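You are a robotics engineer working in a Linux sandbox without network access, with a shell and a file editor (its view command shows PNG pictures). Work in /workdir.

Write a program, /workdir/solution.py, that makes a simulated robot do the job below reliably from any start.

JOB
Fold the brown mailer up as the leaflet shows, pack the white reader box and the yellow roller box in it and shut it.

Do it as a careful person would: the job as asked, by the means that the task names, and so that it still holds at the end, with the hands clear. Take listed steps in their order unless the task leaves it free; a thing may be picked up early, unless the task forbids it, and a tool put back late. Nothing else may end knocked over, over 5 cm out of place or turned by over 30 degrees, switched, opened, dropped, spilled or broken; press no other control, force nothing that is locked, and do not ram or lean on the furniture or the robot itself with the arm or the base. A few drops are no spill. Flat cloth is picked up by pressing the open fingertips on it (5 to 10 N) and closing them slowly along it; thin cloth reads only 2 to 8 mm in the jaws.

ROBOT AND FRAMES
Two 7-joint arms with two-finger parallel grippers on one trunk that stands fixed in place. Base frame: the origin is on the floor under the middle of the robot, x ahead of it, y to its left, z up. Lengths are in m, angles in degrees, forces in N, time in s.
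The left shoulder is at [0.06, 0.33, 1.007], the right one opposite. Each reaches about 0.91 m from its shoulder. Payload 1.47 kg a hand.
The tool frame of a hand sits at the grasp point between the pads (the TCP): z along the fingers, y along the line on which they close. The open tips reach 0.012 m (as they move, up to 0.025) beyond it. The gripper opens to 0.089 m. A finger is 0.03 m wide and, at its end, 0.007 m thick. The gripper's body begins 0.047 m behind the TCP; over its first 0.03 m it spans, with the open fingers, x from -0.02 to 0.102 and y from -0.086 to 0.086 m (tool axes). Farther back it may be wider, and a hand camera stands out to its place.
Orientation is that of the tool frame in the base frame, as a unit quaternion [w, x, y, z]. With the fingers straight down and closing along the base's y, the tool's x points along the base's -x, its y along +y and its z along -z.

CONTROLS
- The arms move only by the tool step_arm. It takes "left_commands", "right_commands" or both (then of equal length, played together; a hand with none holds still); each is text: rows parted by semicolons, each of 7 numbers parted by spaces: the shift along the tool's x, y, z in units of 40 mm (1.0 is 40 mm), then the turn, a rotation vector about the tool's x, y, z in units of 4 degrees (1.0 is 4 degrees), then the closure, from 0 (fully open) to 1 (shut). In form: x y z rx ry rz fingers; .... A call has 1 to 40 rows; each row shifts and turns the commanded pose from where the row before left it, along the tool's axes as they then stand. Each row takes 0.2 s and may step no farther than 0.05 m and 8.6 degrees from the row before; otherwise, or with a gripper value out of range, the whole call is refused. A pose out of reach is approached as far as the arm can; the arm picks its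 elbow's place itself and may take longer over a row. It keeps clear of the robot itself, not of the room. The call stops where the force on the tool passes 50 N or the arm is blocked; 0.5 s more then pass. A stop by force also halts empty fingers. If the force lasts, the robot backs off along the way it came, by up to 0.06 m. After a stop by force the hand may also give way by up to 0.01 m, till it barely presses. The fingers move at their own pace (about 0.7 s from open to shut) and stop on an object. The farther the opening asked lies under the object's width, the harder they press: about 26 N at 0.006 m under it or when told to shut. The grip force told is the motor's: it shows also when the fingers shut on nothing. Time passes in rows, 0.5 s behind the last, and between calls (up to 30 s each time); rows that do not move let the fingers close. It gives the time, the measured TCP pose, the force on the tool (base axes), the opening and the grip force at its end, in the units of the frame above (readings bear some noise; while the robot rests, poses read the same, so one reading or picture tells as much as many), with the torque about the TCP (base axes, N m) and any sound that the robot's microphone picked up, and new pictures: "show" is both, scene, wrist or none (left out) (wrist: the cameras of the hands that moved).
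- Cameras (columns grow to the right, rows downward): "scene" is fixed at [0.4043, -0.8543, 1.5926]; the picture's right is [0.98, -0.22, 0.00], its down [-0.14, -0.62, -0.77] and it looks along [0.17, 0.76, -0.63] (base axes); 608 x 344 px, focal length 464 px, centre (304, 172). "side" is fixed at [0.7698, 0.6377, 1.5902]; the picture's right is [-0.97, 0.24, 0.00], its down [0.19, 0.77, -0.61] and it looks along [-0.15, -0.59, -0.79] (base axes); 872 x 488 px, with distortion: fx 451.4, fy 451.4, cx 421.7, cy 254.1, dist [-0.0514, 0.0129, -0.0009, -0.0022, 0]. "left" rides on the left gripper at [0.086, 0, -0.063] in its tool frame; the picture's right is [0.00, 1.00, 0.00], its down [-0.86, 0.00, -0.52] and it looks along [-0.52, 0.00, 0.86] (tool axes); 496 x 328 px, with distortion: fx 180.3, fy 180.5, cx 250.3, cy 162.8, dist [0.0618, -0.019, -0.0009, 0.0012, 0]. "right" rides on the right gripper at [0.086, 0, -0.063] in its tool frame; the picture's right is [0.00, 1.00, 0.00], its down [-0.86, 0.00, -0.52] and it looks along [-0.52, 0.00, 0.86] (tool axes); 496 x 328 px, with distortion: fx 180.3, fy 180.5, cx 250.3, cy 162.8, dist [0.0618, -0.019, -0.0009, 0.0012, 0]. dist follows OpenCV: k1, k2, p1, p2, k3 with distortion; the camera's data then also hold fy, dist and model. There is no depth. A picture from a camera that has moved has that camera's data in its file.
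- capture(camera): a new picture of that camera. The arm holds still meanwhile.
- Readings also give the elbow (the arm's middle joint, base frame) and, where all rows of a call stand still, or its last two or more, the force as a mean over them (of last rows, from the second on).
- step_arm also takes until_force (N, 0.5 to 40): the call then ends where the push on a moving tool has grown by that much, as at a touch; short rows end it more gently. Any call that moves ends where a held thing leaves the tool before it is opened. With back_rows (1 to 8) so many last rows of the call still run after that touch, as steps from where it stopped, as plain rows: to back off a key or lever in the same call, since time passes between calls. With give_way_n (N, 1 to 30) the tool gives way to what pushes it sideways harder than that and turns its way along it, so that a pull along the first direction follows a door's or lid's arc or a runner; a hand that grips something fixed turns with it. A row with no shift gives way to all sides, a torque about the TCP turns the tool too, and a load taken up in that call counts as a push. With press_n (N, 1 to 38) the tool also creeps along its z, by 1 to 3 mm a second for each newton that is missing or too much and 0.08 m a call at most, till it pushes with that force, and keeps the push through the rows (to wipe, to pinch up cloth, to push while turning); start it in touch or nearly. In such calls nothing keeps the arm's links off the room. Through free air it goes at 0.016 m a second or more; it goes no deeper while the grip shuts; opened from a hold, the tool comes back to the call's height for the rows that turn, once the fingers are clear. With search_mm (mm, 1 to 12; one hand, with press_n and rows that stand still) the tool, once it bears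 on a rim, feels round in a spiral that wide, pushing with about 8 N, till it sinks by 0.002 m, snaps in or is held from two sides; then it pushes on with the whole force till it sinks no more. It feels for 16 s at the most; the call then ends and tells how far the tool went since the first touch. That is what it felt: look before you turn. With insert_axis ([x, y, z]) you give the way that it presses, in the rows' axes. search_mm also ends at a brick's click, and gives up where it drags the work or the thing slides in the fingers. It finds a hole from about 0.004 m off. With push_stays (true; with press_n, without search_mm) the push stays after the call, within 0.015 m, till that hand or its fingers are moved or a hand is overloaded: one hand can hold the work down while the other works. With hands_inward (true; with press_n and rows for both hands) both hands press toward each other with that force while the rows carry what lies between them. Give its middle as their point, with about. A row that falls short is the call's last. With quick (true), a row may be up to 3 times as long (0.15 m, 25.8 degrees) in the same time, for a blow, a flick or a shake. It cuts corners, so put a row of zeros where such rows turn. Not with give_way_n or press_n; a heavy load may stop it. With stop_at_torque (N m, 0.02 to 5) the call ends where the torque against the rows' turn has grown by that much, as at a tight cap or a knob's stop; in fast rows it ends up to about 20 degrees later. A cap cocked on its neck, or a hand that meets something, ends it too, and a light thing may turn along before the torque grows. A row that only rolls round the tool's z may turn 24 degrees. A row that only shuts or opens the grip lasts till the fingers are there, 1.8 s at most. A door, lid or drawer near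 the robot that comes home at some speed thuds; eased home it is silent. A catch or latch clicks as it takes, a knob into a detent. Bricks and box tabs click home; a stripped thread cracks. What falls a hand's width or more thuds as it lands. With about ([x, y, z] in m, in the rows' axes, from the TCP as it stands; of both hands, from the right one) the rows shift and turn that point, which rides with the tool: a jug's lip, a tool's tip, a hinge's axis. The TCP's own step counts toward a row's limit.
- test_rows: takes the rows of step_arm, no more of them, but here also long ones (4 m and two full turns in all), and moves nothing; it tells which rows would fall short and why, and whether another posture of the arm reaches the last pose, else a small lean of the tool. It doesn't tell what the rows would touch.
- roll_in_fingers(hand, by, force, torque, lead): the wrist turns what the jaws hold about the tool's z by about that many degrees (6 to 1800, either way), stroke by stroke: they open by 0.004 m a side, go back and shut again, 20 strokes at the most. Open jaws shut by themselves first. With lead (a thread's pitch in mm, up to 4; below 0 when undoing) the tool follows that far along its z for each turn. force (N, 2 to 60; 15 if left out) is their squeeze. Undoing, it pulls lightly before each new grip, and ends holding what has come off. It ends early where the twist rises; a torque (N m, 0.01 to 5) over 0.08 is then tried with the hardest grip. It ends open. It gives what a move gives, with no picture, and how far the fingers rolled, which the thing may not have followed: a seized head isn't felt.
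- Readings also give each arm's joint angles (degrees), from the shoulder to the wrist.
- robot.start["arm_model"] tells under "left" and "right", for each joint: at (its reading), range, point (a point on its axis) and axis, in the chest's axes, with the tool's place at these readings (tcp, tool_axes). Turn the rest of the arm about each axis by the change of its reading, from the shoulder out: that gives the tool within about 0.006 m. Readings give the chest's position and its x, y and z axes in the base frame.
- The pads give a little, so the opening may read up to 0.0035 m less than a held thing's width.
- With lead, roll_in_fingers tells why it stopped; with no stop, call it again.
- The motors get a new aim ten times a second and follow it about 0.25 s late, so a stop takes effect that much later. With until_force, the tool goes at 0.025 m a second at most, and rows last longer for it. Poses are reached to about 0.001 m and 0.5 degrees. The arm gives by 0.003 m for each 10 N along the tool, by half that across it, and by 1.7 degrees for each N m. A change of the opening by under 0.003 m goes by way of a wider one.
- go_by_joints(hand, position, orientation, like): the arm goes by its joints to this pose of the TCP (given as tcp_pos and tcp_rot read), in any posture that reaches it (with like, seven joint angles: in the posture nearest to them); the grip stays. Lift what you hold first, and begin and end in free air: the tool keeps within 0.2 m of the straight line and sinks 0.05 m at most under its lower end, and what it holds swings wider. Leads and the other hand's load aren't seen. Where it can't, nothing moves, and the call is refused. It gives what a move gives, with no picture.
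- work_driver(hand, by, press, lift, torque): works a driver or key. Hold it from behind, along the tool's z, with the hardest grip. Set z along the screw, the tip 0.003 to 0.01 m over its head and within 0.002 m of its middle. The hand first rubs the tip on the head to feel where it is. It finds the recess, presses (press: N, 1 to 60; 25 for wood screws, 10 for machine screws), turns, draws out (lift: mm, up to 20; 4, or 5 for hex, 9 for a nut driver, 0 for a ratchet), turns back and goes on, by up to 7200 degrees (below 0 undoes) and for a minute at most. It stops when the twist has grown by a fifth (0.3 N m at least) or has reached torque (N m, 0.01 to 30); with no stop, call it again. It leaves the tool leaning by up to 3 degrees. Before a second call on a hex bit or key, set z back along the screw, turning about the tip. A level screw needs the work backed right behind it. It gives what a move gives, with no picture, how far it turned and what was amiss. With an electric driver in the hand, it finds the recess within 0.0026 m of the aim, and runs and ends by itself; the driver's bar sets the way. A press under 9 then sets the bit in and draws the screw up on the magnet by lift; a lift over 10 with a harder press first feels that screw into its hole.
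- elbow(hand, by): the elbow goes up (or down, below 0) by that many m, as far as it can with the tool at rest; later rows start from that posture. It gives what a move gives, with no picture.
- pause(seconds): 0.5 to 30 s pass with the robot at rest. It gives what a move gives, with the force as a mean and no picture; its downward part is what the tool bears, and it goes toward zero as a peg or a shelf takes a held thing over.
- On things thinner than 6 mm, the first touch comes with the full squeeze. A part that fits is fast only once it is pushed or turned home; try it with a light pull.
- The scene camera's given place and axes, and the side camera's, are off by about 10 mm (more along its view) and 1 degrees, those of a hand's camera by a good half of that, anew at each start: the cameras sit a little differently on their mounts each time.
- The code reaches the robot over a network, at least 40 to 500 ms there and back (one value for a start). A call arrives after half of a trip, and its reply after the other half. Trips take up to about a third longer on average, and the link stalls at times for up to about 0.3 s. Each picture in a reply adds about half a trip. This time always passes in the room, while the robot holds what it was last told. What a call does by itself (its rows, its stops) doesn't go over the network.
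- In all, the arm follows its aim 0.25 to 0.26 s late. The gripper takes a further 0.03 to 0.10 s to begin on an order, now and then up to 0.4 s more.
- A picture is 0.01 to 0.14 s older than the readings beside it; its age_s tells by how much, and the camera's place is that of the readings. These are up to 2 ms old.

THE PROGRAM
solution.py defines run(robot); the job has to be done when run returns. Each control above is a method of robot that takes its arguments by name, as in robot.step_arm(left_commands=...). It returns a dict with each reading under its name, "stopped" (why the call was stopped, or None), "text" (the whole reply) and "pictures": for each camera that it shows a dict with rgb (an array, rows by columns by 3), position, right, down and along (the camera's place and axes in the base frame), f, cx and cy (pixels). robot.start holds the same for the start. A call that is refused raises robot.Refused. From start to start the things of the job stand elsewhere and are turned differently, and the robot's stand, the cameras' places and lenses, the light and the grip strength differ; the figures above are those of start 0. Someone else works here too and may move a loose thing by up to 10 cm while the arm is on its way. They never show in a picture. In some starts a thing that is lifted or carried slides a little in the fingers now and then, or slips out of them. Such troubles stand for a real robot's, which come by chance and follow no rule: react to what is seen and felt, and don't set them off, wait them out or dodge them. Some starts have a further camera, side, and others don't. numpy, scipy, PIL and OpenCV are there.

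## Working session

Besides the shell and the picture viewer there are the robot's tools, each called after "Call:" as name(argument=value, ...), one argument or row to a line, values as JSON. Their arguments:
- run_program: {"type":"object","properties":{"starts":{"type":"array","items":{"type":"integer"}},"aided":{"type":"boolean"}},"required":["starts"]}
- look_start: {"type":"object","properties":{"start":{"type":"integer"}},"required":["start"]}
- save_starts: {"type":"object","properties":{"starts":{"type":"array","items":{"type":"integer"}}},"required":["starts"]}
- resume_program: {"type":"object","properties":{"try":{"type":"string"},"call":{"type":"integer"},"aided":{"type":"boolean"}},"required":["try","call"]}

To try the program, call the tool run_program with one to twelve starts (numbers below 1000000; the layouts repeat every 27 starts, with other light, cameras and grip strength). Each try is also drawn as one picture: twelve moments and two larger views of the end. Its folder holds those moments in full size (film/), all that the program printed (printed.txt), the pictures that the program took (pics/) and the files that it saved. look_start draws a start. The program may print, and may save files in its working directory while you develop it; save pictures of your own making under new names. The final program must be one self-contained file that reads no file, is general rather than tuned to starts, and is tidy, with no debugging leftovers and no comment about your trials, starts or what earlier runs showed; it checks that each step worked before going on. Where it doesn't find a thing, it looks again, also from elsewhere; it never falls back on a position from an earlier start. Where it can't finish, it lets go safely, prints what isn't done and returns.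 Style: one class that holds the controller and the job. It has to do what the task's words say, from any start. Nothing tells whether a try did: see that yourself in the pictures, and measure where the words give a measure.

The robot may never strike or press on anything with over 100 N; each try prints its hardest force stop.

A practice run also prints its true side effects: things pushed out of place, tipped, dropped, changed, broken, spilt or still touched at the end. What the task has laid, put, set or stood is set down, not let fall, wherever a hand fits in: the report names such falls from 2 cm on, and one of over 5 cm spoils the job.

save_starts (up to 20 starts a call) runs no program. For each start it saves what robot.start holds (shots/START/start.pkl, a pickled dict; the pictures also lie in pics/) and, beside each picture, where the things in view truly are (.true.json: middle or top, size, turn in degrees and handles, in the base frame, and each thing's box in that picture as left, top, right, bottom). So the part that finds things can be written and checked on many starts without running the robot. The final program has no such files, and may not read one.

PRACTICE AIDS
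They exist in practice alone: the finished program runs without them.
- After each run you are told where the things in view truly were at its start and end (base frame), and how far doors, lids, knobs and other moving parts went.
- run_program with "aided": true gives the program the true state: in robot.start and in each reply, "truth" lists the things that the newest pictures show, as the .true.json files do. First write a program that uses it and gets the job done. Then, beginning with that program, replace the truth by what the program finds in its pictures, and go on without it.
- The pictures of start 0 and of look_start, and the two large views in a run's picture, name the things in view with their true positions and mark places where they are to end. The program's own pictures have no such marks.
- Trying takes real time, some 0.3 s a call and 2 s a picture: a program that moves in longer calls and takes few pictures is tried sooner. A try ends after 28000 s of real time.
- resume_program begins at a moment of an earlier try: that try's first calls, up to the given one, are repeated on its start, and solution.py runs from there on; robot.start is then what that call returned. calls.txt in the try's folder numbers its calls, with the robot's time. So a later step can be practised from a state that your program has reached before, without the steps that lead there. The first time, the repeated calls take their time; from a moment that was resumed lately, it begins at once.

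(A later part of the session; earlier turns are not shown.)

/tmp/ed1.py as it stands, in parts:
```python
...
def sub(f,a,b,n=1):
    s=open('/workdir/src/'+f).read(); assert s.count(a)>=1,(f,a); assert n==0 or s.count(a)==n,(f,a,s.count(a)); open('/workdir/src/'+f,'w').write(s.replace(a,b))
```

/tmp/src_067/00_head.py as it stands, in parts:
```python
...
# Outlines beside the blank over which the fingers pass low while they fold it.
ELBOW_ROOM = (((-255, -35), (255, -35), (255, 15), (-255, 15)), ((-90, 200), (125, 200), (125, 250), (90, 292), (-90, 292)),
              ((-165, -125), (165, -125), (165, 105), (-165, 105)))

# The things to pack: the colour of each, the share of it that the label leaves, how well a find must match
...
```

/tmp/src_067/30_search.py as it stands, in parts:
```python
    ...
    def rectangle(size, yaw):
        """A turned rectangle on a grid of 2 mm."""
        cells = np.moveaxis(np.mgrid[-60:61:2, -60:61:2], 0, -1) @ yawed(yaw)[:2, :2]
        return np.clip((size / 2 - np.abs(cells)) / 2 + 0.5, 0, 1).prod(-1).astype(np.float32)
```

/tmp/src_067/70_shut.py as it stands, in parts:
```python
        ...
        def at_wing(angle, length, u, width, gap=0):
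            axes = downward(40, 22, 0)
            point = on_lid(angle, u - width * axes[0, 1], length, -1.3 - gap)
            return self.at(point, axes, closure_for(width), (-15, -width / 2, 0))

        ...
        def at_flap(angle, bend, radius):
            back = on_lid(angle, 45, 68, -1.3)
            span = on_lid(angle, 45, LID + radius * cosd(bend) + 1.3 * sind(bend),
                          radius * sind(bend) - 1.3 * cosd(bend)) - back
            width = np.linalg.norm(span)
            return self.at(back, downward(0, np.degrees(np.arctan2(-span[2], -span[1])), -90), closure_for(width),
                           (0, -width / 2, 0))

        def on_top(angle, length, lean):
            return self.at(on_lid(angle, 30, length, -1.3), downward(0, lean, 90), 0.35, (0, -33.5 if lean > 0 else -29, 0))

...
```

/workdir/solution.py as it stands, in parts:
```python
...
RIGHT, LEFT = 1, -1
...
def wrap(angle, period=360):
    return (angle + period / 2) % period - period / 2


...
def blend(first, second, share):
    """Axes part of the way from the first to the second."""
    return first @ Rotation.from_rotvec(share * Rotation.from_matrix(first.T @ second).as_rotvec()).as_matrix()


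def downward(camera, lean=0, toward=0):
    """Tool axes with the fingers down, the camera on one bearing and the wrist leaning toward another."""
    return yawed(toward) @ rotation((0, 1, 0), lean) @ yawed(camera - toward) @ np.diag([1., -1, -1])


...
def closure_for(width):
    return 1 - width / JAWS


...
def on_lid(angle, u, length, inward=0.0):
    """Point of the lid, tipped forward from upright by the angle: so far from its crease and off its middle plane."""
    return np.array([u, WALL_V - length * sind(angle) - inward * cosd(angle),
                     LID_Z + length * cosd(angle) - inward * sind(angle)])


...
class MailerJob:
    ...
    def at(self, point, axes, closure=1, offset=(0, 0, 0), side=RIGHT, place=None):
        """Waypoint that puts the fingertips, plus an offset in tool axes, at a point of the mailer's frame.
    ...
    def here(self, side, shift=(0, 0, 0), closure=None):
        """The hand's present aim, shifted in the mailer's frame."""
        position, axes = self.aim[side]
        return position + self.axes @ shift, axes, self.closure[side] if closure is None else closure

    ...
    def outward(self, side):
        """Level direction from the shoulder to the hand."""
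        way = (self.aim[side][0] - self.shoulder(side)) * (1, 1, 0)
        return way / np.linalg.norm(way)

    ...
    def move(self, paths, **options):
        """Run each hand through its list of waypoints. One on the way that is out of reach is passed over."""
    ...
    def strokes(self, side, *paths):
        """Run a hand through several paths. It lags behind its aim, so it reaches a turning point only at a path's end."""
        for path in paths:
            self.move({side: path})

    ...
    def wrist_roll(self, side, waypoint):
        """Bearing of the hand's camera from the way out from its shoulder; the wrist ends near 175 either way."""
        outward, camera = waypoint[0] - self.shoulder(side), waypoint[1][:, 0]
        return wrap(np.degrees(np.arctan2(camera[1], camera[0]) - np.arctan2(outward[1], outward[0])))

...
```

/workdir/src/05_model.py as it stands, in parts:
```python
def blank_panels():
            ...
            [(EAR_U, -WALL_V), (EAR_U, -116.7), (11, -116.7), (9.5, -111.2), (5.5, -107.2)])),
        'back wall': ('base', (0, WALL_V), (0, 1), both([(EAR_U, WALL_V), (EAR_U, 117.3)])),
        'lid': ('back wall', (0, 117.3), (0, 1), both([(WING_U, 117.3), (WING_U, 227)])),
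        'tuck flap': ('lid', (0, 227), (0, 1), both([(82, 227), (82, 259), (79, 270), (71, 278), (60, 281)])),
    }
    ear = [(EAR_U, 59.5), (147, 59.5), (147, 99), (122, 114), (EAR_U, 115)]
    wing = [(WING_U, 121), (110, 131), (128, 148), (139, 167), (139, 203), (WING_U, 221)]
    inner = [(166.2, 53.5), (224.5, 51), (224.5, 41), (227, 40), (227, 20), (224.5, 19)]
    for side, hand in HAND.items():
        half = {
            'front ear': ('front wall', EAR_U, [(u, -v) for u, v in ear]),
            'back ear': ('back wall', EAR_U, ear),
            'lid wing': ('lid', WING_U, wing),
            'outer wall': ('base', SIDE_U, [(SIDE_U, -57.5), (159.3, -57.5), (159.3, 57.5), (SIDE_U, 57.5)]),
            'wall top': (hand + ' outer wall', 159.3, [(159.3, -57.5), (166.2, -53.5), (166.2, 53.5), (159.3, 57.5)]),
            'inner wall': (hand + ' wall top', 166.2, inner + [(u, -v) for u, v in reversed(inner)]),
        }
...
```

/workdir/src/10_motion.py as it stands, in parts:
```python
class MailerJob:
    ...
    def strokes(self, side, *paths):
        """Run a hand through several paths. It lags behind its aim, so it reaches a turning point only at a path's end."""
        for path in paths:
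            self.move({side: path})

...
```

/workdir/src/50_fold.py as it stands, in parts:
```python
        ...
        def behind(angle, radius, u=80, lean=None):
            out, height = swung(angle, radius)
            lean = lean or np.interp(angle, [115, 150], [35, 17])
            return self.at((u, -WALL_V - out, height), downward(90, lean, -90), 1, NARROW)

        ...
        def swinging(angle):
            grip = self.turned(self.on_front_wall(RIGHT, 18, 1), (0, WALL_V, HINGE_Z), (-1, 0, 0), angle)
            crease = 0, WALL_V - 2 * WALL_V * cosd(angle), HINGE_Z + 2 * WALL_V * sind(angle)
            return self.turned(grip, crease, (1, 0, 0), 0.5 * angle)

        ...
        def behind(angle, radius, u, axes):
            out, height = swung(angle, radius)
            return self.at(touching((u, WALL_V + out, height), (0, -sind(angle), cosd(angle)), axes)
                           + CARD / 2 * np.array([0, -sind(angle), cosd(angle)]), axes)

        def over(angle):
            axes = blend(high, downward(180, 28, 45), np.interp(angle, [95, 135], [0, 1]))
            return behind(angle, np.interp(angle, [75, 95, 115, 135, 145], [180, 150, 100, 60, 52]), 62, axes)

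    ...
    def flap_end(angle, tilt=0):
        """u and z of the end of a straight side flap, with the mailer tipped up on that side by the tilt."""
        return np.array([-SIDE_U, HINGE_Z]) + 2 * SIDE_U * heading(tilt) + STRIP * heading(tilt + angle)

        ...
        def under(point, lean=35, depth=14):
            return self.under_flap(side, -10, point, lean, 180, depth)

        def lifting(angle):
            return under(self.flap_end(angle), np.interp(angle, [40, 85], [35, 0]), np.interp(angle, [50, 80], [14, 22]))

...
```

```bash
cd /workdir && cat src/20_vision.py src/30_search.py src/40_slide.py
```

```text
    # ---------------------------------------------------------------- pictures

    @staticmethod
    def bench_pixels(image):
        red, green, blue = cv2.split(image)
        light, depth = red + green + blue + 15, np.maximum(green - red, 1)
        hue = (blue - green) / depth
        teal = (depth > 0.06 * light) & (np.abs(hue - 0.2) < 0.7) & (light > 100)
        return teal & (np.abs(hue - np.median(np.r_[hue[teal], 0.2])) < 0.12 + 0.03 * light / depth)

    def view(self, camera, picture):
        """A picture with its camera's data, sorted by colour into card, bench and the rest.

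        The bench's known colour, in all pictures that have shown much of it, tells the camera's brightness
        and colour cast, most of which is taken out."""
        image = cv2.GaussianBlur(picture['rgb'].astype(np.float32), (0, 0), 0.6)
        bench = image[self.bench_pixels(image)]
        if len(bench) > 0.12 * image[..., 0].size:
            self.casts[camera].append(np.median(bench / BENCH_COLOUR, 0))
        image /= np.median(self.casts[camera] or [1], 0) ** 0.75
        red, green, blue = cv2.split(image)
        light = red + green + blue + 15
        warmth, greenness = (red - blue) / light, (green - (red + blue) / 2) / light
        window = np.ones((5, 5), np.uint8)
        return dict(
            camera=camera, bench=self.bench_pixels(image), dark=light < 130,
            card=(warmth > 0.05) & (warmth < 0.32) & (np.abs(greenness) < 0.045),
            white=(np.abs(warmth) < 0.06) & (np.abs(greenness) < 0.03) & (light > 220),
            yellow=(warmth > 0.12) & (greenness > 0.045),
            level=red - blue - (cv2.dilate(red - blue, window) + cv2.erode(red - blue, window)) / 2,
            position=np.array(picture['position']) * 1000,
            axes=np.column_stack([picture['right'], picture['down'], picture['along']]),
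            focal=np.array([picture['f'], picture.get('fy', picture['f'])]),
            centre=np.array([picture['cx'], picture['cy']]), dist=picture.get('dist', np.zeros(5)))

    def shots(self, *sides):
        """New views from the cameras of these hands."""
        return [self.view(HAND[side], self.robot.capture(camera=HAND[side])['pictures'][HAND[side]])
                for side in sides]

    def project(self, view, points, mount=None):
        """Pixels of points of the robot's frame, allowing for how the camera really sits on its mount."""
        mount = self.mount[view['camera']] if mount is None else mount
        local = ((points - view['position']) @ view['axes'] - mount[:3])
        local = local @ Rotation.from_rotvec(mount[3:], degrees=True).as_matrix()
        flat = local[..., :2] / np.maximum(local[..., 2:], np.linalg.norm(local[..., :2], axis=-1)[..., None] / 1.9)
        x, y = flat[..., 0], flat[..., 1]
        k1, k2, p1, p2, k3 = view['dist']
        square = x * x + y * y
        radial = 1 + square * (k1 + square * (k2 + square * k3))
        bent = np.stack([x * radial + 2 * p1 * x * y + p2 * (square + 2 * x * x),
                         y * radial + 2 * p2 * x * y + p1 * (square + 2 * y * y)], -1)
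        return bent * view['focal'] + view['centre']

    @staticmethod
    def sample(image, pixels, outside=0.0):
        pixels = np.asarray(pixels, np.float32)
        table = pixels.reshape(len(pixels), -1, 2)
        values = cv2.remap(image.astype(np.float32), table[..., 0], table[..., 1], cv2.INTER_LINEAR,
                           borderMode=cv2.BORDER_CONSTANT, borderValue=outside)
        return values.reshape(pixels.shape[:-1])

    # ---------------------------------------------------------------- the card model

    def state(self):
        return dict(self.angle, x=self.origin[0], y=self.origin[1], yaw=self.yaw)

    def adopt(self, state):
        self.angle = {name: float(state[name]) for name in PANELS}
        self.set_frame((state['x'], state['y']), state['yaw'])

    @staticmethod
    def placed(state):
        """For each panel, the turn and the shift that take it from the flat blank into the robot's frame."""
        frames = {}
        for name, (parent, crease, (out_u, out_v), _) in PANELS.items():
            turn, shift = frames[parent] if parent else (yawed(state['yaw']), np.array([state['x'], state['y'], BENCH]))
            fold, pivot = rotation((out_v, -out_u, 0), state[name]), np.array([*crease, CARD / 2])
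            frames[name] = turn @ fold, shift + turn @ (pivot - fold @ pivot)
        return frames

    def rims(self, state):
        """Points along the rims of all panels, the rims' directions, and the panels' normals."""
        frames = self.placed(state)
        parts = [(RIMS[name][0] @ turn.T + shift, RIMS[name][1] @ turn.T,
                  np.broadcast_to(turn[:, 2], RIMS[name][0].shape)) for name, (turn, shift) in frames.items()]
        return [np.vstack(part) for part in zip(*parts)]

    def silhouette(self, view, state, swell=1):
        points, _, normals = self.rims(state)
        mask = np.zeros(view['card'].shape, np.uint8)
        ends = np.cumsum([len(RIMS[name][0]) for name in PANELS])[:-1]
        for face in (-CARD / 2, CARD / 2):
            for outline in np.split(self.project(view, points + face * normals), ends):
                cv2.fillPoly(mask, [np.int32(np.round(outline * 8))], 1, shift=3)
        return cv2.dilate(mask, np.ones((swell, swell), np.uint8))

    def overlap(self, views, state):
        """How much card, less how much bench, the model covers."""
        total = 0
        for view in views:
            mask = self.silhouette(view, state) > 0
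            total += 1.2 * view['card'][mask].sum() - 0.8 * view['bench'][mask].sum() - 0.2 * mask.sum()
        return total

    def match_outline(self, view, state, reach):
        """Pair points of the model's outline with the nearest border of the card in a view.

        Gives the points' numbers, faces, outward directions, partners and weights, and how many showed at all."""
        points, tangents, normals = self.rims(state)
        pixels = self.project(view, points)
        along = self.project(view, points + tangents) - pixels
        scale = np.linalg.norm(along, axis=1) + 1e-9
        outward = np.c_[along[:, 1], -along[:, 0]] / scale[:, None]
        lift = ((self.project(view, points + normals * CARD / 2) - pixels) * outward).sum(1)
        steps = np.abs(lift)[:, None, None] + np.array([1.6, 3.2])[:, None]
        mask = self.silhouette(view, state)
        ahead, behind = (self.sample(mask, pixels[:, None] + way * steps * outward[:, None], 0.5).mean(1)
                         for way in (1, -1))
        index = np.flatnonzero((np.minimum(ahead, behind) < 0.05) & (np.maximum(ahead, behind) > 0.95))
        if not len(index):
            return None
        way = np.sign(behind - ahead)[index]
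        outward, face = outward[index] * way[:, None], np.sign(lift[index] * way) * CARD / 2
        pixels = pixels[index] + outward * np.abs(lift[index])[:, None]

        limit = np.maximum(reach * view['focal'][0] / np.linalg.norm(points[index] - view['position'], axis=1), 2)
        span = np.ceil(min(limit.max(), 25)) + 2
        offsets = np.arange(-span, span + 0.1, 0.5)
        probes = pixels[:, None] + offsets[:, None] * outward[:, None]
        level, card, bench, dark = (self.sample(view[name], probes, outside) for name, outside in
                                    (('level', 0), ('card', 0), ('bench', 0), ('dark', 1)))
        before, after = level[:, 4:-5], level[:, 5:-4]
        border = (before > 0) & (after <= 0) & (card[:, :-9] > 0.5) & (card[:, 9:] < 0.5)
        weight = border * np.where(bench[:, 9:] > 0.5, 1.0, np.where(dark[:, 9:] > 0.3, 0.0, 0.25))
        place = offsets[4:-5] + 0.5 * before / np.where(border, before - after, 1)
        merit = weight * np.maximum(1 - 0.8 * np.abs(place) / limit[:, None], 0) * (np.abs(place) < limit[:, None])
        best = np.arange(len(index)), merit.argmax(1)
        hit = merit[best] > 0
        middle = len(offsets) // 2
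        showing = ((card + bench)[:, [middle - 5, middle + 5]] > 0.5).all(1) | hit
        partners = pixels + place[best][:, None] * outward
        weight = weight[best] * np.minimum(4 * scale[index], 2) / 2
        return index[hit], face[hit], outward[hit], partners[hit], weight[hit], showing.sum()

    def fit(self, views, state, spread, calibrate=False, reaches=(12, 8, 5, 3, 2, 2)):
        """Refine the values named in spread, which says how far off each may be, till the outlines agree.

        Gives the new state and the share of the visible outline that agrees with it."""
        state, prior, names = dict(state), state, list(spread)
        cameras = sorted({view['camera'] for view in views}) if calibrate else []
        sigma = np.r_[list(spread.values()), [6, 6, 6, 0.7, 0.7, 0.7] * len(cameras)]
        for reach in reaches:
            offset = np.concatenate([[state[name] - prior[name] for name in names]]
                                    + [self.mount[camera] for camera in cameras])
            normal, gradient = np.diag(sigma ** -2.0), -offset / sigma ** 2
            models = [self.rims(state)] + [self.rims(dict(state, **{name: state[name] + 0.1})) for name in names]
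            agreeing, showing = 0, 1
            for view in views:
                pairs = self.match_outline(view, state, reach)
                if pairs is None or not len(pairs[0]):
                    continue
                index, face, outward, partners, weight, shown = pairs
                points = [model[0][index] + face[:, None] * model[2][index] for model in models]
                pixels = self.project(view, points[0])
                moved = [self.project(view, other) for other in points[1:]]
                for camera in cameras:
                    moved += [self.project(view, points[0], self.mount[camera] + step)
                              if camera == view['camera'] else pixels for step in 0.1 * np.eye(6)]
                jacobian = ((np.array(moved) - pixels) * outward).sum(2).T / 0.1
                error = ((partners - pixels) * outward).sum(1)
                pixel = np.linalg.norm(points[0] - view['position'], axis=1) / view['focal'][0]
                noise = np.hypot(0.5, 0.5 / pixel)
                weight = weight / (1 + (error / (noise * reach / 2)) ** 2) / noise ** 2 / 6
                normal = normal + jacobian.T @ (jacobian * weight[:, None])
                gradient = gradient + jacobian.T @ (weight * error)
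                agreeing, showing = agreeing + (np.abs(error) < 2.5 * noise).sum(), showing + shown
            change = np.linalg.solve(normal, gradient)
            for name, step in zip(names, change):
                state[name] += step
            for camera, step in zip(cameras, change[len(names):].reshape(-1, 6)):
                self.mount[camera] = self.mount[camera] + step
        return state, agreeing / showing

    def find_blank(self, views):
        """Place and yaw at which the flat blank's shape best matches the card seen on the bench."""
        grid = self.bench_grid(6, CARD)
        evidence = sum(self.sample(view['card'] * 1.0 - view['bench'], self.project(view, grid)) for view in views)
        evidence = np.pad(np.clip(evidence, -1, 1), 50).astype(np.float32)
        best = (0, None)
        for yaw in range(-180, 180, 4):
            shape = np.zeros((101, 101), np.uint8)
            for panel in PANELS.values():
                corners = np.array(panel[3]) @ yawed(yaw)[:2, :2].T / 6 + 50
                cv2.fillPoly(shape, [np.int32(np.round(corners[:, ::-1]))], 1)
            template = 2.0 * shape - cv2.dilate(shape, np.ones((7, 7), np.uint8))
            score = cv2.matchTemplate(evidence, template.astype(np.float32), cv2.TM_CCORR) / shape.sum()
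            cell = np.unravel_index(score.argmax(), score.shape)
            if score[cell] > best[0]:
                best = score[cell], dict({name: 0.0 for name in PANELS}, x=grid[cell][0], y=grid[cell][1], yaw=yaw)
        return best[1] if best[0] > 0.75 else None

    @staticmethod
    def bench_grid(cell, height=0.0):
        x, y = np.meshgrid(np.arange(*AREA[0], cell), np.arange(*AREA[1], cell), indexing='ij')
        return np.stack([x, y, np.full(x.shape, BENCH + height)], -1)

    @staticmethod
    def ascend(merit, pose, steps, turning):
        """Shift and turn a pose (x, y and yaw) for as long as its merit grows, in ever smaller steps."""
        best = merit(pose)
        for step in steps:
            for _ in range(8):
                trials = pose + step * np.vstack([np.eye(3), -np.eye(3)]) * (1, 1, turning)
                merits = [merit(trial) for trial in trials]
                if max(merits) <= best:
                    break
                best, pose = max(merits), trials[int(np.argmax(merits))]
        return pose

    def climb(self, views, state):
        """The state with the place at which the model covers the most card."""
        def moved(pose):
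            return dict(state, x=pose[0], y=pose[1], yaw=pose[2])

        start = np.array([state['x'], state['y'], state['yaw']])
        return moved(self.ascend(lambda pose: self.overlap(views, moved(pose)), start, (48, 24, 12, 6), 0.25))

    def guesses(self, views, expected, folded):
        """States from which a fit may begin, the likeliest first."""
        for search in (False, True):
            state = self.climb(views, expected) if search else expected
            for name in folded:
                state = max((dict(state, **{name: angle}) for angle in np.arange(0, 121, 6)),
                            key=lambda trial: self.overlap(views, trial) - 4 * abs(trial[name] - expected[name]))
            yield state
            for name in folded:
                for step in (-7, 7):
                    yield dict(state, **{name: state[name] + step})
            if folded and not search:
                yield expected

    def look(self, *folded):
        """Find the mailer again from where the hands are, and measure the named panels. Tells whether it has moved."""
        views, expected = self.shots(RIGHT, LEFT), self.state()
        spread = {name: 8 if name in folded else 0.1 if name == 'base' else 2 for name in PANELS}
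        spread.update(x=8, y=8, yaw=3)
        best, state = 0.45, None
        for guess in self.guesses(views, expected, folded):
            fitted, quality = self.fit(views, guess, spread)
            merit = quality - min(0.004 * sum(abs(fitted[name] - expected[name]) for name in folded), 0.1)
            if merit > best + 0.02:
                best, state = merit, fitted
            if best > 0.82:
                break
        if state is None:
            raise RuntimeError('the mailer does not look as it should')
        self.adopt(state)
        shift = np.hypot(state['x'] - expected['x'], state['y'] - expected['y'])
        return shift > 5 or abs(state['yaw'] - expected['yaw']) > 2.5

    def check(self, **least):
        """Measure panels, named with underscores, and make sure that each is folded at least so far."""
        least = {name.replace('_', ' '): angle for name, angle in least.items()}
        self.look(*least)
        for name, angle in least.items():
            if self.angle[name] < angle:
                raise RuntimeError('the %s stands at only %.0f degrees' % (name, self.angle[name]))

    def survey(self):
        """Look at the bench from four sides. Finds the flat blank, and by it how the cameras sit on their mounts."""
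        for middle, rise in (((450, 0), 0), ((480, 0), 50), ((450, 120), 30), ((450, -120), 30)):
            self.set_frame(middle, -90)
            views = []
            for u, v, z, camera in ((170, 20, 300, -90), (170, 120, 300, -180), (130, 60, 250, 90), (110, 60, 190, 0)):
                stations = {side: self.at((u, v, z + rise), downward(camera), side=side) for side in HAND}
                if views:
                    self.move({side: [station] for side, station in stations.items()})
                else:
                    for side, station in stations.items():
                        self.swing(side, station)
                views += self.shots(RIGHT, LEFT)
            self.mount = {hand: np.zeros(6) for hand in HAND.values()}
            state = self.find_blank(views)
            if state:
                state, quality = self.fit(views, state, dict(x=30, y=30, yaw=10), True, (20, 14, 10, 6, 4, 3, 2, 2))
                if quality > 0.88:
                    self.adopt(state)
                    return views
        raise RuntimeError('no flat blank is in sight')

    def bare(self, view):
        """Pixels that show the bench or the mailer."""
        return view['bench'] | view['card'] & (self.silhouette(view, self.state(), 5) > 0)

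    def clear_ground(self, views, grid):
        """Where some view shows bench or mailer, so that nothing stands there."""
        return np.max([self.sample(self.bare(view), self.project(view, grid)) for view in views], 0)

    def find_box(self, name, views):
        """Middle, yaw and size, as it lies, of one of the things to pack, or None."""
        colour, share, (length, width, height) = (GOODS[name][key] for key in ('colour', 'share', 'size'))
        best, box = GOODS[name]['match'], None
        for size, handicap in (((length, width, height), 0), ((length, height, width), 0.1)):
            grid = self.bench_grid(2, size[2] / 2)
            clear = self.clear_ground(views, grid)
            own, pale, lit, dark = np.sum([[self.sample(mask, self.project(view, grid)) for mask in (
                view[colour], view[colour] | view['white'], ~view['dark'], view['dark'])] for view in views], 0)
            own, pale = np.array([own / share, pale / 0.7]) / np.maximum(lit + 0.5 * dark, 0.5)
            for yaw in range(0, 180, 5):
                core, near, far, beyond = (self.rectangle(np.array(size[:2]) + margin, yaw) for margin in (0, 4, 20, 34))
                core, ring, surroundings = (part / part.sum() for part in (core, far - near, beyond - far))
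                likeness = np.minimum(cv2.filter2D(own, -1, core), cv2.filter2D(pale, -1, core))
                score = cv2.filter2D(clear, -1, ring - core) + np.minimum(likeness, 1)
                score -= np.maximum(cv2.filter2D(np.minimum(pale, 1), -1, surroundings) - 0.2, 0)
                cell = np.unravel_index(score.argmax(), score.shape)
                if score[cell] - handicap > best:
                    best, box = score[cell] - handicap, dict(middle=grid[cell], yaw=yaw, size=size)
        return box and self.fit_box(views, colour, box)

    def fit_box(self, views, colour, box):
        """Shift and turn a box till its silhouettes cover the most of its colour and the least of the ground."""
        corners = (np.mgrid[:2, :2, :2].reshape(3, -1).T - 0.5) * box['size']
        evidence = [np.where(view[colour], 1, np.where(self.bare(view), -1, 0.5 * view['white'])) for view in views]

        def cover(pose):
            total = 0
            for view, weights in zip(views, evidence):
                pixels = self.project(view, (*pose[:2], box['middle'][2]) + corners @ yawed(pose[2]).T)
                mask = np.zeros(weights.shape, np.uint8)
                cv2.fillConvexPoly(mask, cv2.convexHull(np.int32(pixels * 8)), 1, shift=3)
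                total += weights[mask > 0].sum()
            return total

        x, y, yaw = self.ascend(cover, np.array([*box['middle'][:2], box['yaw']]), (4, 2, 1), 1)
        return dict(box, middle=np.array([x, y, box['middle'][2]]), yaw=yaw)

    @staticmethod
    def rectangle(size, yaw):
        """A turned rectangle on a grid of 2 mm."""
        cells = np.moveaxis(np.mgrid[-60:61:2, -60:61:2], 0, -1) @ yawed(yaw)[:2, :2]
        return np.clip((size / 2 - np.abs(cells)) / 2 + 0.5, 0, 1).prod(-1).astype(np.float32)

    # ---------------------------------------------------------------- placing the blank

    def map_bench(self, views):
        """Cells of 5 mm on which something stands, and the x of the bench's front edge."""
        grid = self.bench_grid(5)
        lit = [dict(view, bench=view['bench'] & ~view['dark']) for view in views]
        clear = ndimage.binary_closing(self.clear_ground(lit, grid) > 0.5, np.ones((2, 2)))
        labels, _ = ndimage.label(clear)
        clear = labels == np.argmax(np.bincount(labels[clear]))
        edge = np.median(grid[clear.argmax(0), 0, 0][np.abs(grid[0, :, 1]) < 400])
        return ~clear & (grid[..., 0] > edge + 15), edge

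    @staticmethod
    def footprint(yaw, extra=()):
        """Cells of 5 mm that the turned blank covers, with further outlines."""
        shape = np.zeros((131, 131), np.uint8)
        for outline in [panel[3] for panel in PANELS.values()] + list(extra):
            corners = np.array(outline) @ yawed(yaw)[:2, :2].T / 5 + 65
            cv2.fillPoly(shape, [np.int32(np.round(corners[:, ::-1]))], 1)
        return shape.astype(np.float32)

    def plan_route(self, blocked, edge):
        """Poses along which the blank slides, clear of other things, to where both arms can fold it."""
        yaws = self.yaw - wrap(self.yaw + 90, 4) + np.arange(0, 360, 4)
        near = cv2.GaussianBlur(blocked.astype(np.float32), (0, 0), 1.2)
        crowding, cramped = (np.array([cv2.filter2D(near, -1, self.footprint(yaw, extra))[::2, ::2] for yaw in yaws])
                             for extra in ((), ELBOW_ROOM))
        yaw, x, y = np.meshgrid(yaws, np.arange(*AREA[0], 10), np.arange(*AREA[1], 10), indexing='ij')
        nearest_notch = x - NOTCH[1] * sind(yaw) - NOTCH[0] * np.abs(cosd(yaw))
        toll = 1 + crowding + (np.maximum(edge + 70 - x, 0) + np.maximum(max(320, edge + 25) - nearest_notch, 0)) / 4
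        awkward = 30 * np.maximum(np.abs(wrap(yaw + 90)) - 2, 0) + 8 * np.maximum(np.abs(x - 470) - 30, 0)
        awkward += 3 * np.maximum(np.abs(y - 20) - 50, 0)
        for side, (u, v) in FARTHEST_WRIST.items():
            stretch = np.hypot(x + u * cosd(yaw) - v * sind(yaw) - self.shoulder(side)[0],
                               y + u * sind(yaw) + v * cosd(yaw) - self.shoulder(side)[1])
            awkward += 25 * np.maximum(stretch - EASY_REACH, 0)
        nodes = np.arange(toll.size).reshape(toll.shape)
        links = [(nodes, np.roll(nodes, 1, 0)), (nodes[:, 1:], nodes[:, :-1]), (nodes[..., 1:], nodes[..., :-1])]
        first, second = (np.concatenate([link[end].ravel() for link in links]) for end in (0, 1))
        graph = sparse.coo_matrix((2 * (toll.flat[first] + toll.flat[second]), (first, second)), (toll.size,) * 2)
        start = np.argmin(np.hypot(x - self.origin[0], y - self.origin[1]) + np.abs(wrap(yaw - self.yaw)))
        spent, before = dijkstra(graph, directed=False, indices=start, return_predecessors=True)
        path = [np.argmin(spent + 120 * (spent > 0) + (awkward + 25 * cramped + 80 * toll).ravel())]
        while path[0] != start:
            path.insert(0, before[path[0]])
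        route = np.c_[x.flat[path], y.flat[path], np.unwrap(yaw.flat[path], period=360)].astype(float)
        route[:, 2] += self.yaw - route[0, 2] - wrap(self.yaw - route[0, 2])
        route[0] = *self.origin[:2], self.yaw
        return ndimage.gaussian_filter1d(np.pad(route, ((2, 2), (0, 0)), 'edge'), 1, 0, mode='nearest')

    def swept(self, route):
        """Cells of 5 mm that the blank passes over on a route, and that the hands need at its end."""
        area = np.zeros(self.bench_grid(5).shape[:2], np.float32)
        for index, (x, y, yaw) in enumerate(route):
            shape = self.footprint(yaw, ELBOW_ROOM if index == len(route) - 1 else ())
            shift = np.array([[1, 0, (y - AREA[1][0]) / 5 - 65], [0, 1, (x - AREA[0][0]) / 5 - 65]])
            area = np.maximum(area, cv2.warpAffine(shape, shift, area.shape[::-1]))
        return area > 0.5

    def covered(self, box, margin):
        """Cells of 5 mm within a margin of a box."""
        local = (self.bench_grid(5) - box['middle']) @ yawed(box['yaw'])
        return (np.abs(local[..., :2]) < np.array(box['size'][:2]) / 2 + margin).all(-1)

    def in_notch(self, pose, side, notch, camera, out=0, z=0):
        """Waypoint with the shut fingers edgewise in the notch between an ear and a wing, for the blank at a pose.

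        Their bevelled flat sides would climb the card. Far from its shoulder the hand leans to reach."""
        point = np.array([NOTCH[0] + out, NOTCH[1] + out / 4, z])
        position = self.at(point, downward(camera), side=notch, place=pose)[0]
        lean = np.clip((np.linalg.norm((position - self.shoulder(side))[:2]) - 680) / 4.5, 0, 14)
        axes = downward(camera, lean, -90 * side * notch)
        return self.at(point + (0, 0, 15 * sind(lean)), axes, side=notch, place=pose)

    def wrist_roll(self, side, waypoint):
        """Bearing of the hand's camera from the way out from its shoulder; the wrist ends near 175 either way."""
        outward, camera = waypoint[0] - self.shoulder(side), waypoint[1][:, 0]
        return wrap(np.degrees(np.arctan2(camera[1], camera[0]) - np.arctan2(outward[1], outward[0])))

    def slide(self, route):
        """Set a finger into the notch on each side of the blank and carry it along a route between them."""
        facing = RIGHT if sind(np.mean(route[:, 2])) < 0 else LEFT
        grips = {}
        for side in HAND:
            grips[side] = min(((side, side * facing, camera) for camera in (90, 270)), key=lambda grip: max(
                abs(self.wrist_roll(side, self.in_notch(pose, *grip))) for pose in route))
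            self.swing(side, self.in_notch(route[0], *grips[side], 15, 150))
        self.move({side: [self.in_notch(route[0], *grip, 4, 110)] for side, grip in grips.items()})
        if self.look():
            raise RuntimeError('the blank has been moved')
        start = *self.origin[:2], route[0, 2] + wrap(self.yaw - route[0, 2])
        self.move({side: [self.in_notch(start, *grip, 4, z) for z in (70, 35, 15, 6, 1.5)]
                   for side, grip in grips.items()})
        self.move({side: [self.here(side)] * 5 for side in HAND}, press_n=5)
        for side in HAND:
            if min(self.tip(side, (edge, 0, 0))[2] for edge in (-15, 15)) > 1.6:
                raise RuntimeError('the %s finger missed its notch' % HAND[side])
        heights = {side: self.aim[side][0][2] - self.in_notch(start, *grips[side])[0][2] for side in HAND}
        poses = ndimage.zoom(np.vstack([start, route[1:]]), (2, 1), order=1)
        self.move({side: [self.in_notch(pose, *grip, z=heights[side]) for pose in poses]
                   for side, grip in grips.items()}, press_n=5)
        self.move({side: [self.in_notch(route[-1], *grip, out, z) for out, z in ((7, 2), (8, 20), (8, 110), (15, 150))]
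                   for side, grip in grips.items()})
        self.set_frame(route[-1][:2], route[-1][2])
        self.look()

    def place_blank(self):
        """Bring the blank square in front of the robot, after taking the things to pack out of its way."""
        views = self.survey()
        seen, edge = self.map_bench(views)
        self.boxes = {name: self.find_box(name, views) for name in GOODS}
        found = [name for name in GOODS if self.boxes[name]]
        self.blocked = seen.copy()
        for name in found:
            self.blocked &= ~self.covered(self.boxes[name], 12)
        for _ in range(5):
            movable = np.any([self.blocked] + [self.covered(self.boxes[name], 2) for name in found], 0)
            route = self.plan_route(np.maximum(self.blocked, 0.15 * movable), edge)
            self.reserved = self.swept(route) | (self.bench_grid(5)[..., 0] < edge)
            for name in found:
                if (self.reserved & self.covered(self.boxes[name], 2)).any():
                    self.set_aside(name, *self.pick_up(name))
            if np.abs((route[-1] - route[0]) / (15, 15, 3.5)).max() < 1:
                return
            if sind(self.yaw) < 0.2:
                self.slide(route)
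            else:  # The lid points at the robot, so the hands change sides on the way.
                self.slide(route[:np.argmax(sind(route[:, 2]) < 0) + 1])
                self.move({side: [self.station(side, self.bearing(side), 300)] for side in HAND})
        raise RuntimeError('the blank does not follow the fingers')
```

```bash
cd /workdir && rm -rf /tmp/src_pre068 && cp -r src /tmp/src_pre068 && cat > /tmp/wrap1.py <<'EOF'
exec(open('/tmp/ed1.py').read())
sub('00_head.py','''ELBOW_ROOM = (((-255, -35), (255, -35), (255, 15), (-255, 15)), ((-90, 200), (125, 200), (125, 250), (90, 292), (-90, 292)),
''','''ELBOW_ROOM = (((-255, -35), (255, -35), (255, 15), (-255, 15)),
              ((-90, 200), (125, 200), (125, 250), (90, 292), (-90, 292)),
''')
sub('10_motion.py','''"""Run a hand through several paths. It lags behind its aim, so it reaches a turning point only at a path's end."""''',
'''"""Run a hand through several paths. It lags behind its aim, so it meets a turning point only at an end."""''')
sub('30_search.py','''        for side, hand''','''        for side, hand''',0) if False else None
EOF
python /tmp/wrap1.py; cat /tmp/ed1.py; awk 'length>120 {print FILENAME": "FNR": "$0}' src/*.py
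```

```text
import re
def sub(f,a,b,n=1):
    s=open('/workdir/src/'+f).read(); assert s.count(a)>=1,(f,a); assert n==0 or s.count(a)==n,(f,a,s.count(a)); open('/workdir/src/'+f,'w').write(s.replace(a,b))
src/30_search.py: 105:                 core, near, far, beyond = (self.rectangle(np.array(size[:2]) + margin, yaw) for margin in (0, 4, 20, 34))
src/50_fold.py: 149:         self.strokes(RIGHT, [swinging(angle) for angle in range(2, 59, 4)], [swinging(angle) for angle in (50, 42, 34, 27)])
src/50_fold.py: 176:         self.strokes(RIGHT, [self.at((u, 228, z), low) for u, z in ((190, 130), (150, 90), (115, 50), (100, 34), (76, 33))],
src/50_fold.py: 177:                      [behind(angle, 182, 66, blend(low, high, min((angle - 18) / 24, 1))) for angle in range(25, 66, 10)]
src/50_fold.py: 243:             return under(self.flap_end(angle), np.interp(angle, [40, 85], [35, 0]), np.interp(angle, [50, 80], [14, 22]))
src/50_fold.py: 259:         self.strokes(side, [lifting(angle) for angle in range(45, 96, 5)], [lifting(angle) for angle in range(85, 34, -10)]
src/50_fold.py: 369:                                    np.interp(angle, [60, 90], [180, 270]), np.interp(angle, [10, 25, 50, 80], [9, 14, 14, 22]))
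src/50_fold.py: 372:             return self.at((point[0], -30, point[1]), downward(-90), closure_for(width), (0, width / 2 + gap, -depth), side)
src/60_pack.py: 15:         """How far a hand stays from the mailer and from other things, which are taken to be as tall as they are wide."""
src/60_pack.py: 86:             if box and np.linalg.norm(box['middle'] - expected['middle']) < 20 > abs(wrap(box['yaw'] - expected['yaw'], 180)):
src/60_pack.py: 134:         camera = np.degrees(np.arctan2(outward[1], outward[0])) + np.clip(self.wrist_roll(side, self.here(side)), -150, 150)
src/70_shut.py: 79:             return self.at(on_lid(angle, 30, length, -1.3), downward(0, lean, 90), 0.35, (0, -33.5 if lean > 0 else -29, 0))
src/70_shut.py: 86:         self.move({LEFT: [self.at((u, -3, z), downward(0, 28, 0), 1, (-15, 0, 0), LEFT) for u, z in ((170, 120), (125, 80))]})
src/70_shut.py: 90:                      [at_wing(*step) for step in ((10, 76, 110, 70), (18, 72, 97, 58), (26, 66, 88, 52), (34, 60, 84, 50),
src/70_shut.py: 95:                      [at_flap(54, bend, radius) for bend, radius in ((55, 44), (70, 42), (85, 40), (100, 38), (115, 36))],
src/70_shut.py: 96:                      [at_flap(*step) for step in ((57, 115, 35), (60, 115, 34), (63, 113, 32), (66, 110, 30), (69, 106, 28))])
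src/70_shut.py: 98:         self.strokes(RIGHT, [on_top(*step) for step in ((70, 72, -8), (74, 76, 5), (80, 80, 14), (86, 84, 18), (90, 86, 18),
```

```bash
cd /workdir && cat > /tmp/wrap2.py <<'EOF'
exec(open('/tmp/ed1.py').read())
sub('30_search.py','''                core, near, far, beyond = (self.rectangle(np.array(size[:2]) + margin, yaw) for margin in (0, 4, 20, 34))
''','''                core, near, far, beyond = (self.rectangle(np.array(size[:2]) + margin, yaw)
                                           for margin in (0, 4, 20, 34))
''')
sub('50_fold.py','''        self.strokes(RIGHT, [swinging(angle) for angle in range(2, 59, 4)], [swinging(angle) for angle in (50, 42, 34, 27)])
''','''        self.strokes(RIGHT, [swinging(angle) for angle in range(2, 59, 4)],
                     [swinging(angle) for angle in (50, 42, 34, 27)])
''')
sub('50_fold.py','''        self.strokes(RIGHT, [self.at((u, 228, z), low) for u, z in ((190, 130), (150, 90), (115, 50), (100, 34), (76, 33))],
                     [behind(angle, 182, 66, blend(low, high, min((angle - 18) / 24, 1))) for angle in range(25, 66, 10)]
                     + [over(angle) for angle in (*range(75, 136, 10), 140, 145, 149)],
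''','''        approach = (190, 130), (150, 90), (115, 50), (100, 34), (76, 33)
        self.strokes(RIGHT, [self.at((u, 228, z), low) for u, z in approach],
                     [behind(angle, 182, 66, blend(low, high, min((angle - 18) / 24, 1)))
                      for angle in range(25, 66, 10)]
                     + [over(angle) for angle in (*range(75, 136, 10), 140, 145, 149)],
''')
sub('50_fold.py','''            return under(self.flap_end(angle), np.interp(angle, [40, 85], [35, 0]), np.interp(angle, [50, 80], [14, 22]))
''','''            return under(self.flap_end(angle), np.interp(angle, [40, 85], [35, 0]),
                         np.interp(angle, [50, 80], [14, 22]))
''')
sub('50_fold.py','''        self.strokes(side, [lifting(angle) for angle in range(45, 96, 5)], [lifting(angle) for angle in range(85, 34, -10)]
''','''        self.strokes(side, [lifting(angle) for angle in range(45, 96, 5)],
                     [lifting(angle) for angle in range(85, 34, -10)]
''')
sub('50_fold.py','''                                   np.interp(angle, [60, 90], [180, 270]), np.interp(angle, [10, 25, 50, 80], [9, 14, 14, 22]))
''','''                                   np.interp(angle, [60, 90], [180, 270]),
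                                   np.interp(angle, [10, 25, 50, 80], [9, 14, 14, 22]))
''')
sub('50_fold.py','''            return self.at((point[0], -30, point[1]), downward(-90), closure_for(width), (0, width / 2 + gap, -depth), side)
''','''            return self.at((point[0], -30, point[1]), downward(-90), closure_for(width),
                           (0, width / 2 + gap, -depth), side)
''')
sub('60_pack.py','''"""How far a hand stays from the mailer and from other things, which are taken to be as tall as they are wide."""''',
'''"""How far a hand stays from the mailer and from other things, taken to be as tall as they are wide."""''')
sub('60_pack.py','''            if box and np.linalg.norm(box['middle'] - expected['middle']) < 20 > abs(wrap(box['yaw'] - expected['yaw'], 180)):
                camera += wrap(box['yaw'] - expected['yaw'], 180)
''','''            skew = box and wrap(box['yaw'] - expected['yaw'], 180)
            if box and np.linalg.norm(box['middle'] - expected['middle']) < 20 and abs(skew) < 20:
                camera += skew
''')
sub('60_pack.py','''        camera = np.degrees(np.arctan2(outward[1], outward[0])) + np.clip(self.wrist_roll(side, self.here(side)), -150, 150)
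''','''        roll = np.clip(self.wrist_roll(side, self.here(side)), -150, 150)
        camera = np.degrees(np.arctan2(outward[1], outward[0])) + roll
''')
sub('70_shut.py','''            return self.at(on_lid(angle, 30, length, -1.3), downward(0, lean, 90), 0.35, (0, -33.5 if lean > 0 else -29, 0))
''','''            return self.at(on_lid(angle, 30, length, -1.3), downward(0, lean, 90), 0.35,
                           (0, -33.5 if lean > 0 else -29, 0))
''')
sub('70_shut.py','''        self.move({LEFT: [self.at((u, -3, z), downward(0, 28, 0), 1, (-15, 0, 0), LEFT) for u, z in ((170, 120), (125, 80))]})
''','''        self.move({LEFT: [self.at((u, -3, z), downward(0, 28, 0), 1, (-15, 0, 0), LEFT)
                          for u, z in ((170, 120), (125, 80))]})
''')
sub('70_shut.py','''                     [at_wing(*step) for step in ((10, 76, 110, 70), (18, 72, 97, 58), (26, 66, 88, 52), (34, 60, 84, 50),
                                                  (40, 57, 84, 50))],
''','''                     [at_wing(*step) for step in ((10, 76, 110, 70), (18, 72, 97, 58), (26, 66, 88, 52),
                                                  (34, 60, 84, 50), (40, 57, 84, 50))],
''')
sub('70_shut.py','''                     [at_flap(54, bend, radius) for bend, radius in ((55, 44), (70, 42), (85, 40), (100, 38), (115, 36))],
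                     [at_flap(*step) for step in ((57, 115, 35), (60, 115, 34), (63, 113, 32), (66, 110, 30), (69, 106, 28))])
''','''                     [at_flap(54, *step) for step in ((55, 44), (70, 42), (85, 40), (100, 38), (115, 36))],
                     [at_flap(*step) for step in ((57, 115, 35), (60, 115, 34), (63, 113, 32), (66, 110, 30),
                                                  (69, 106, 28))])
''')
sub('70_shut.py','''        self.strokes(RIGHT, [on_top(*step) for step in ((70, 72, -8), (74, 76, 5), (80, 80, 14), (86, 84, 18), (90, 86, 18),
                                                        (93, 86, 18))],
''','''        self.strokes(RIGHT, [on_top(*step) for step in ((70, 72, -8), (74, 76, 5), (80, 80, 14), (86, 84, 18),
                                                        (90, 86, 18), (93, 86, 18))],
''')
EOF
python /tmp/wrap2.py; awk 'length>120 {print FILENAME": "FNR": "$0}' src/*.py; python build.py && python -c "import solution" && tail -5 solution.py; cat bx.py | head -40; ls runs | tail -12
```

```text
        print('The mailer is folded, packed and shut.')


def run(robot):
    MailerJob(robot).run()
import off; from off import *
import re,json
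src="".join(open(f).read() for f in sorted(glob.glob("/workdir/src/*.py")))
src=src.replace("                cell = np.unravel_index(score.argmax(), score.shape)\n                if score[cell] - handicap","                self.SC=np.maximum(self.SC,score-handicap)\n                cell = np.unravel_index(score.argmax(), score.shape)\n                if score[cell] - handicap")
exec(compile(src,'s','exec'),S.__dict__)
from layouts import things
def go(a):
    d,aug=a; off.AUG[0]=aug
    fs=sorted(f for f in glob.glob('runs/%s/pics/*.png'%d) if '/000_' not in f)[:8]
    j=job(); V=views(j,fs); st=j.find_blank(V)
    if not st: return d,aug,'NO BLANK'
    st,q=j.fit(V,st,dict(x=30,y=30,yaw=10),True,(20,14,10,6,4,3,2,2)); j.adopt(st); out='q%.2f'%q
    seen,edge=j.map_bench(V); out+=' edge %d blocked %d'%(edge,seen[:130,50:200].sum())
    for l in [l for l in open('runs/%s/log.txt'%d) if l.startswith('  BOX')][:2]:
        name=' '.join(l.split()[1:4]); m=re.search(r'\[([-\d.]+), ([-\d.]+), [\d.]+\] (\S+)$',l.strip()); t=np.array([float(m[1]),float(m[2])])*1000
        j.SC=-9; b=j.find_box(name,V); far=np.linalg.norm(j.bench_grid(2)[...,:2]-t,axis=-1)>40
        out+=' | %s %.2f other %.2f at %s '%(name[0],j.SC[~far].max(),j.SC[far].max(),j.bench_grid(2)[far][j.SC[far].argmax()][:2])+('MISS' if b is None else 'e%.1f %.0f'%(np.linalg.norm(b['middle'][:2]-t),S.wrap(b['yaw']-float(m[3]),180)))
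    return d,aug,out
if __name__=='__main__':
    import multiprocessing as mp
    augs=eval(sys.argv[1])
    with mp.Pool(2) as p:
        for r in p.imap(go,[(d,a) for d in sys.argv[2:] for a in augs]): print(*r,flush=True)
066_start1023
066_start41
067_start1000
067_start1001
067_start1002
067_start1004
067_start1005
067_start1007
067_start1008
067_start1016
067_start1019
067_start1024
```

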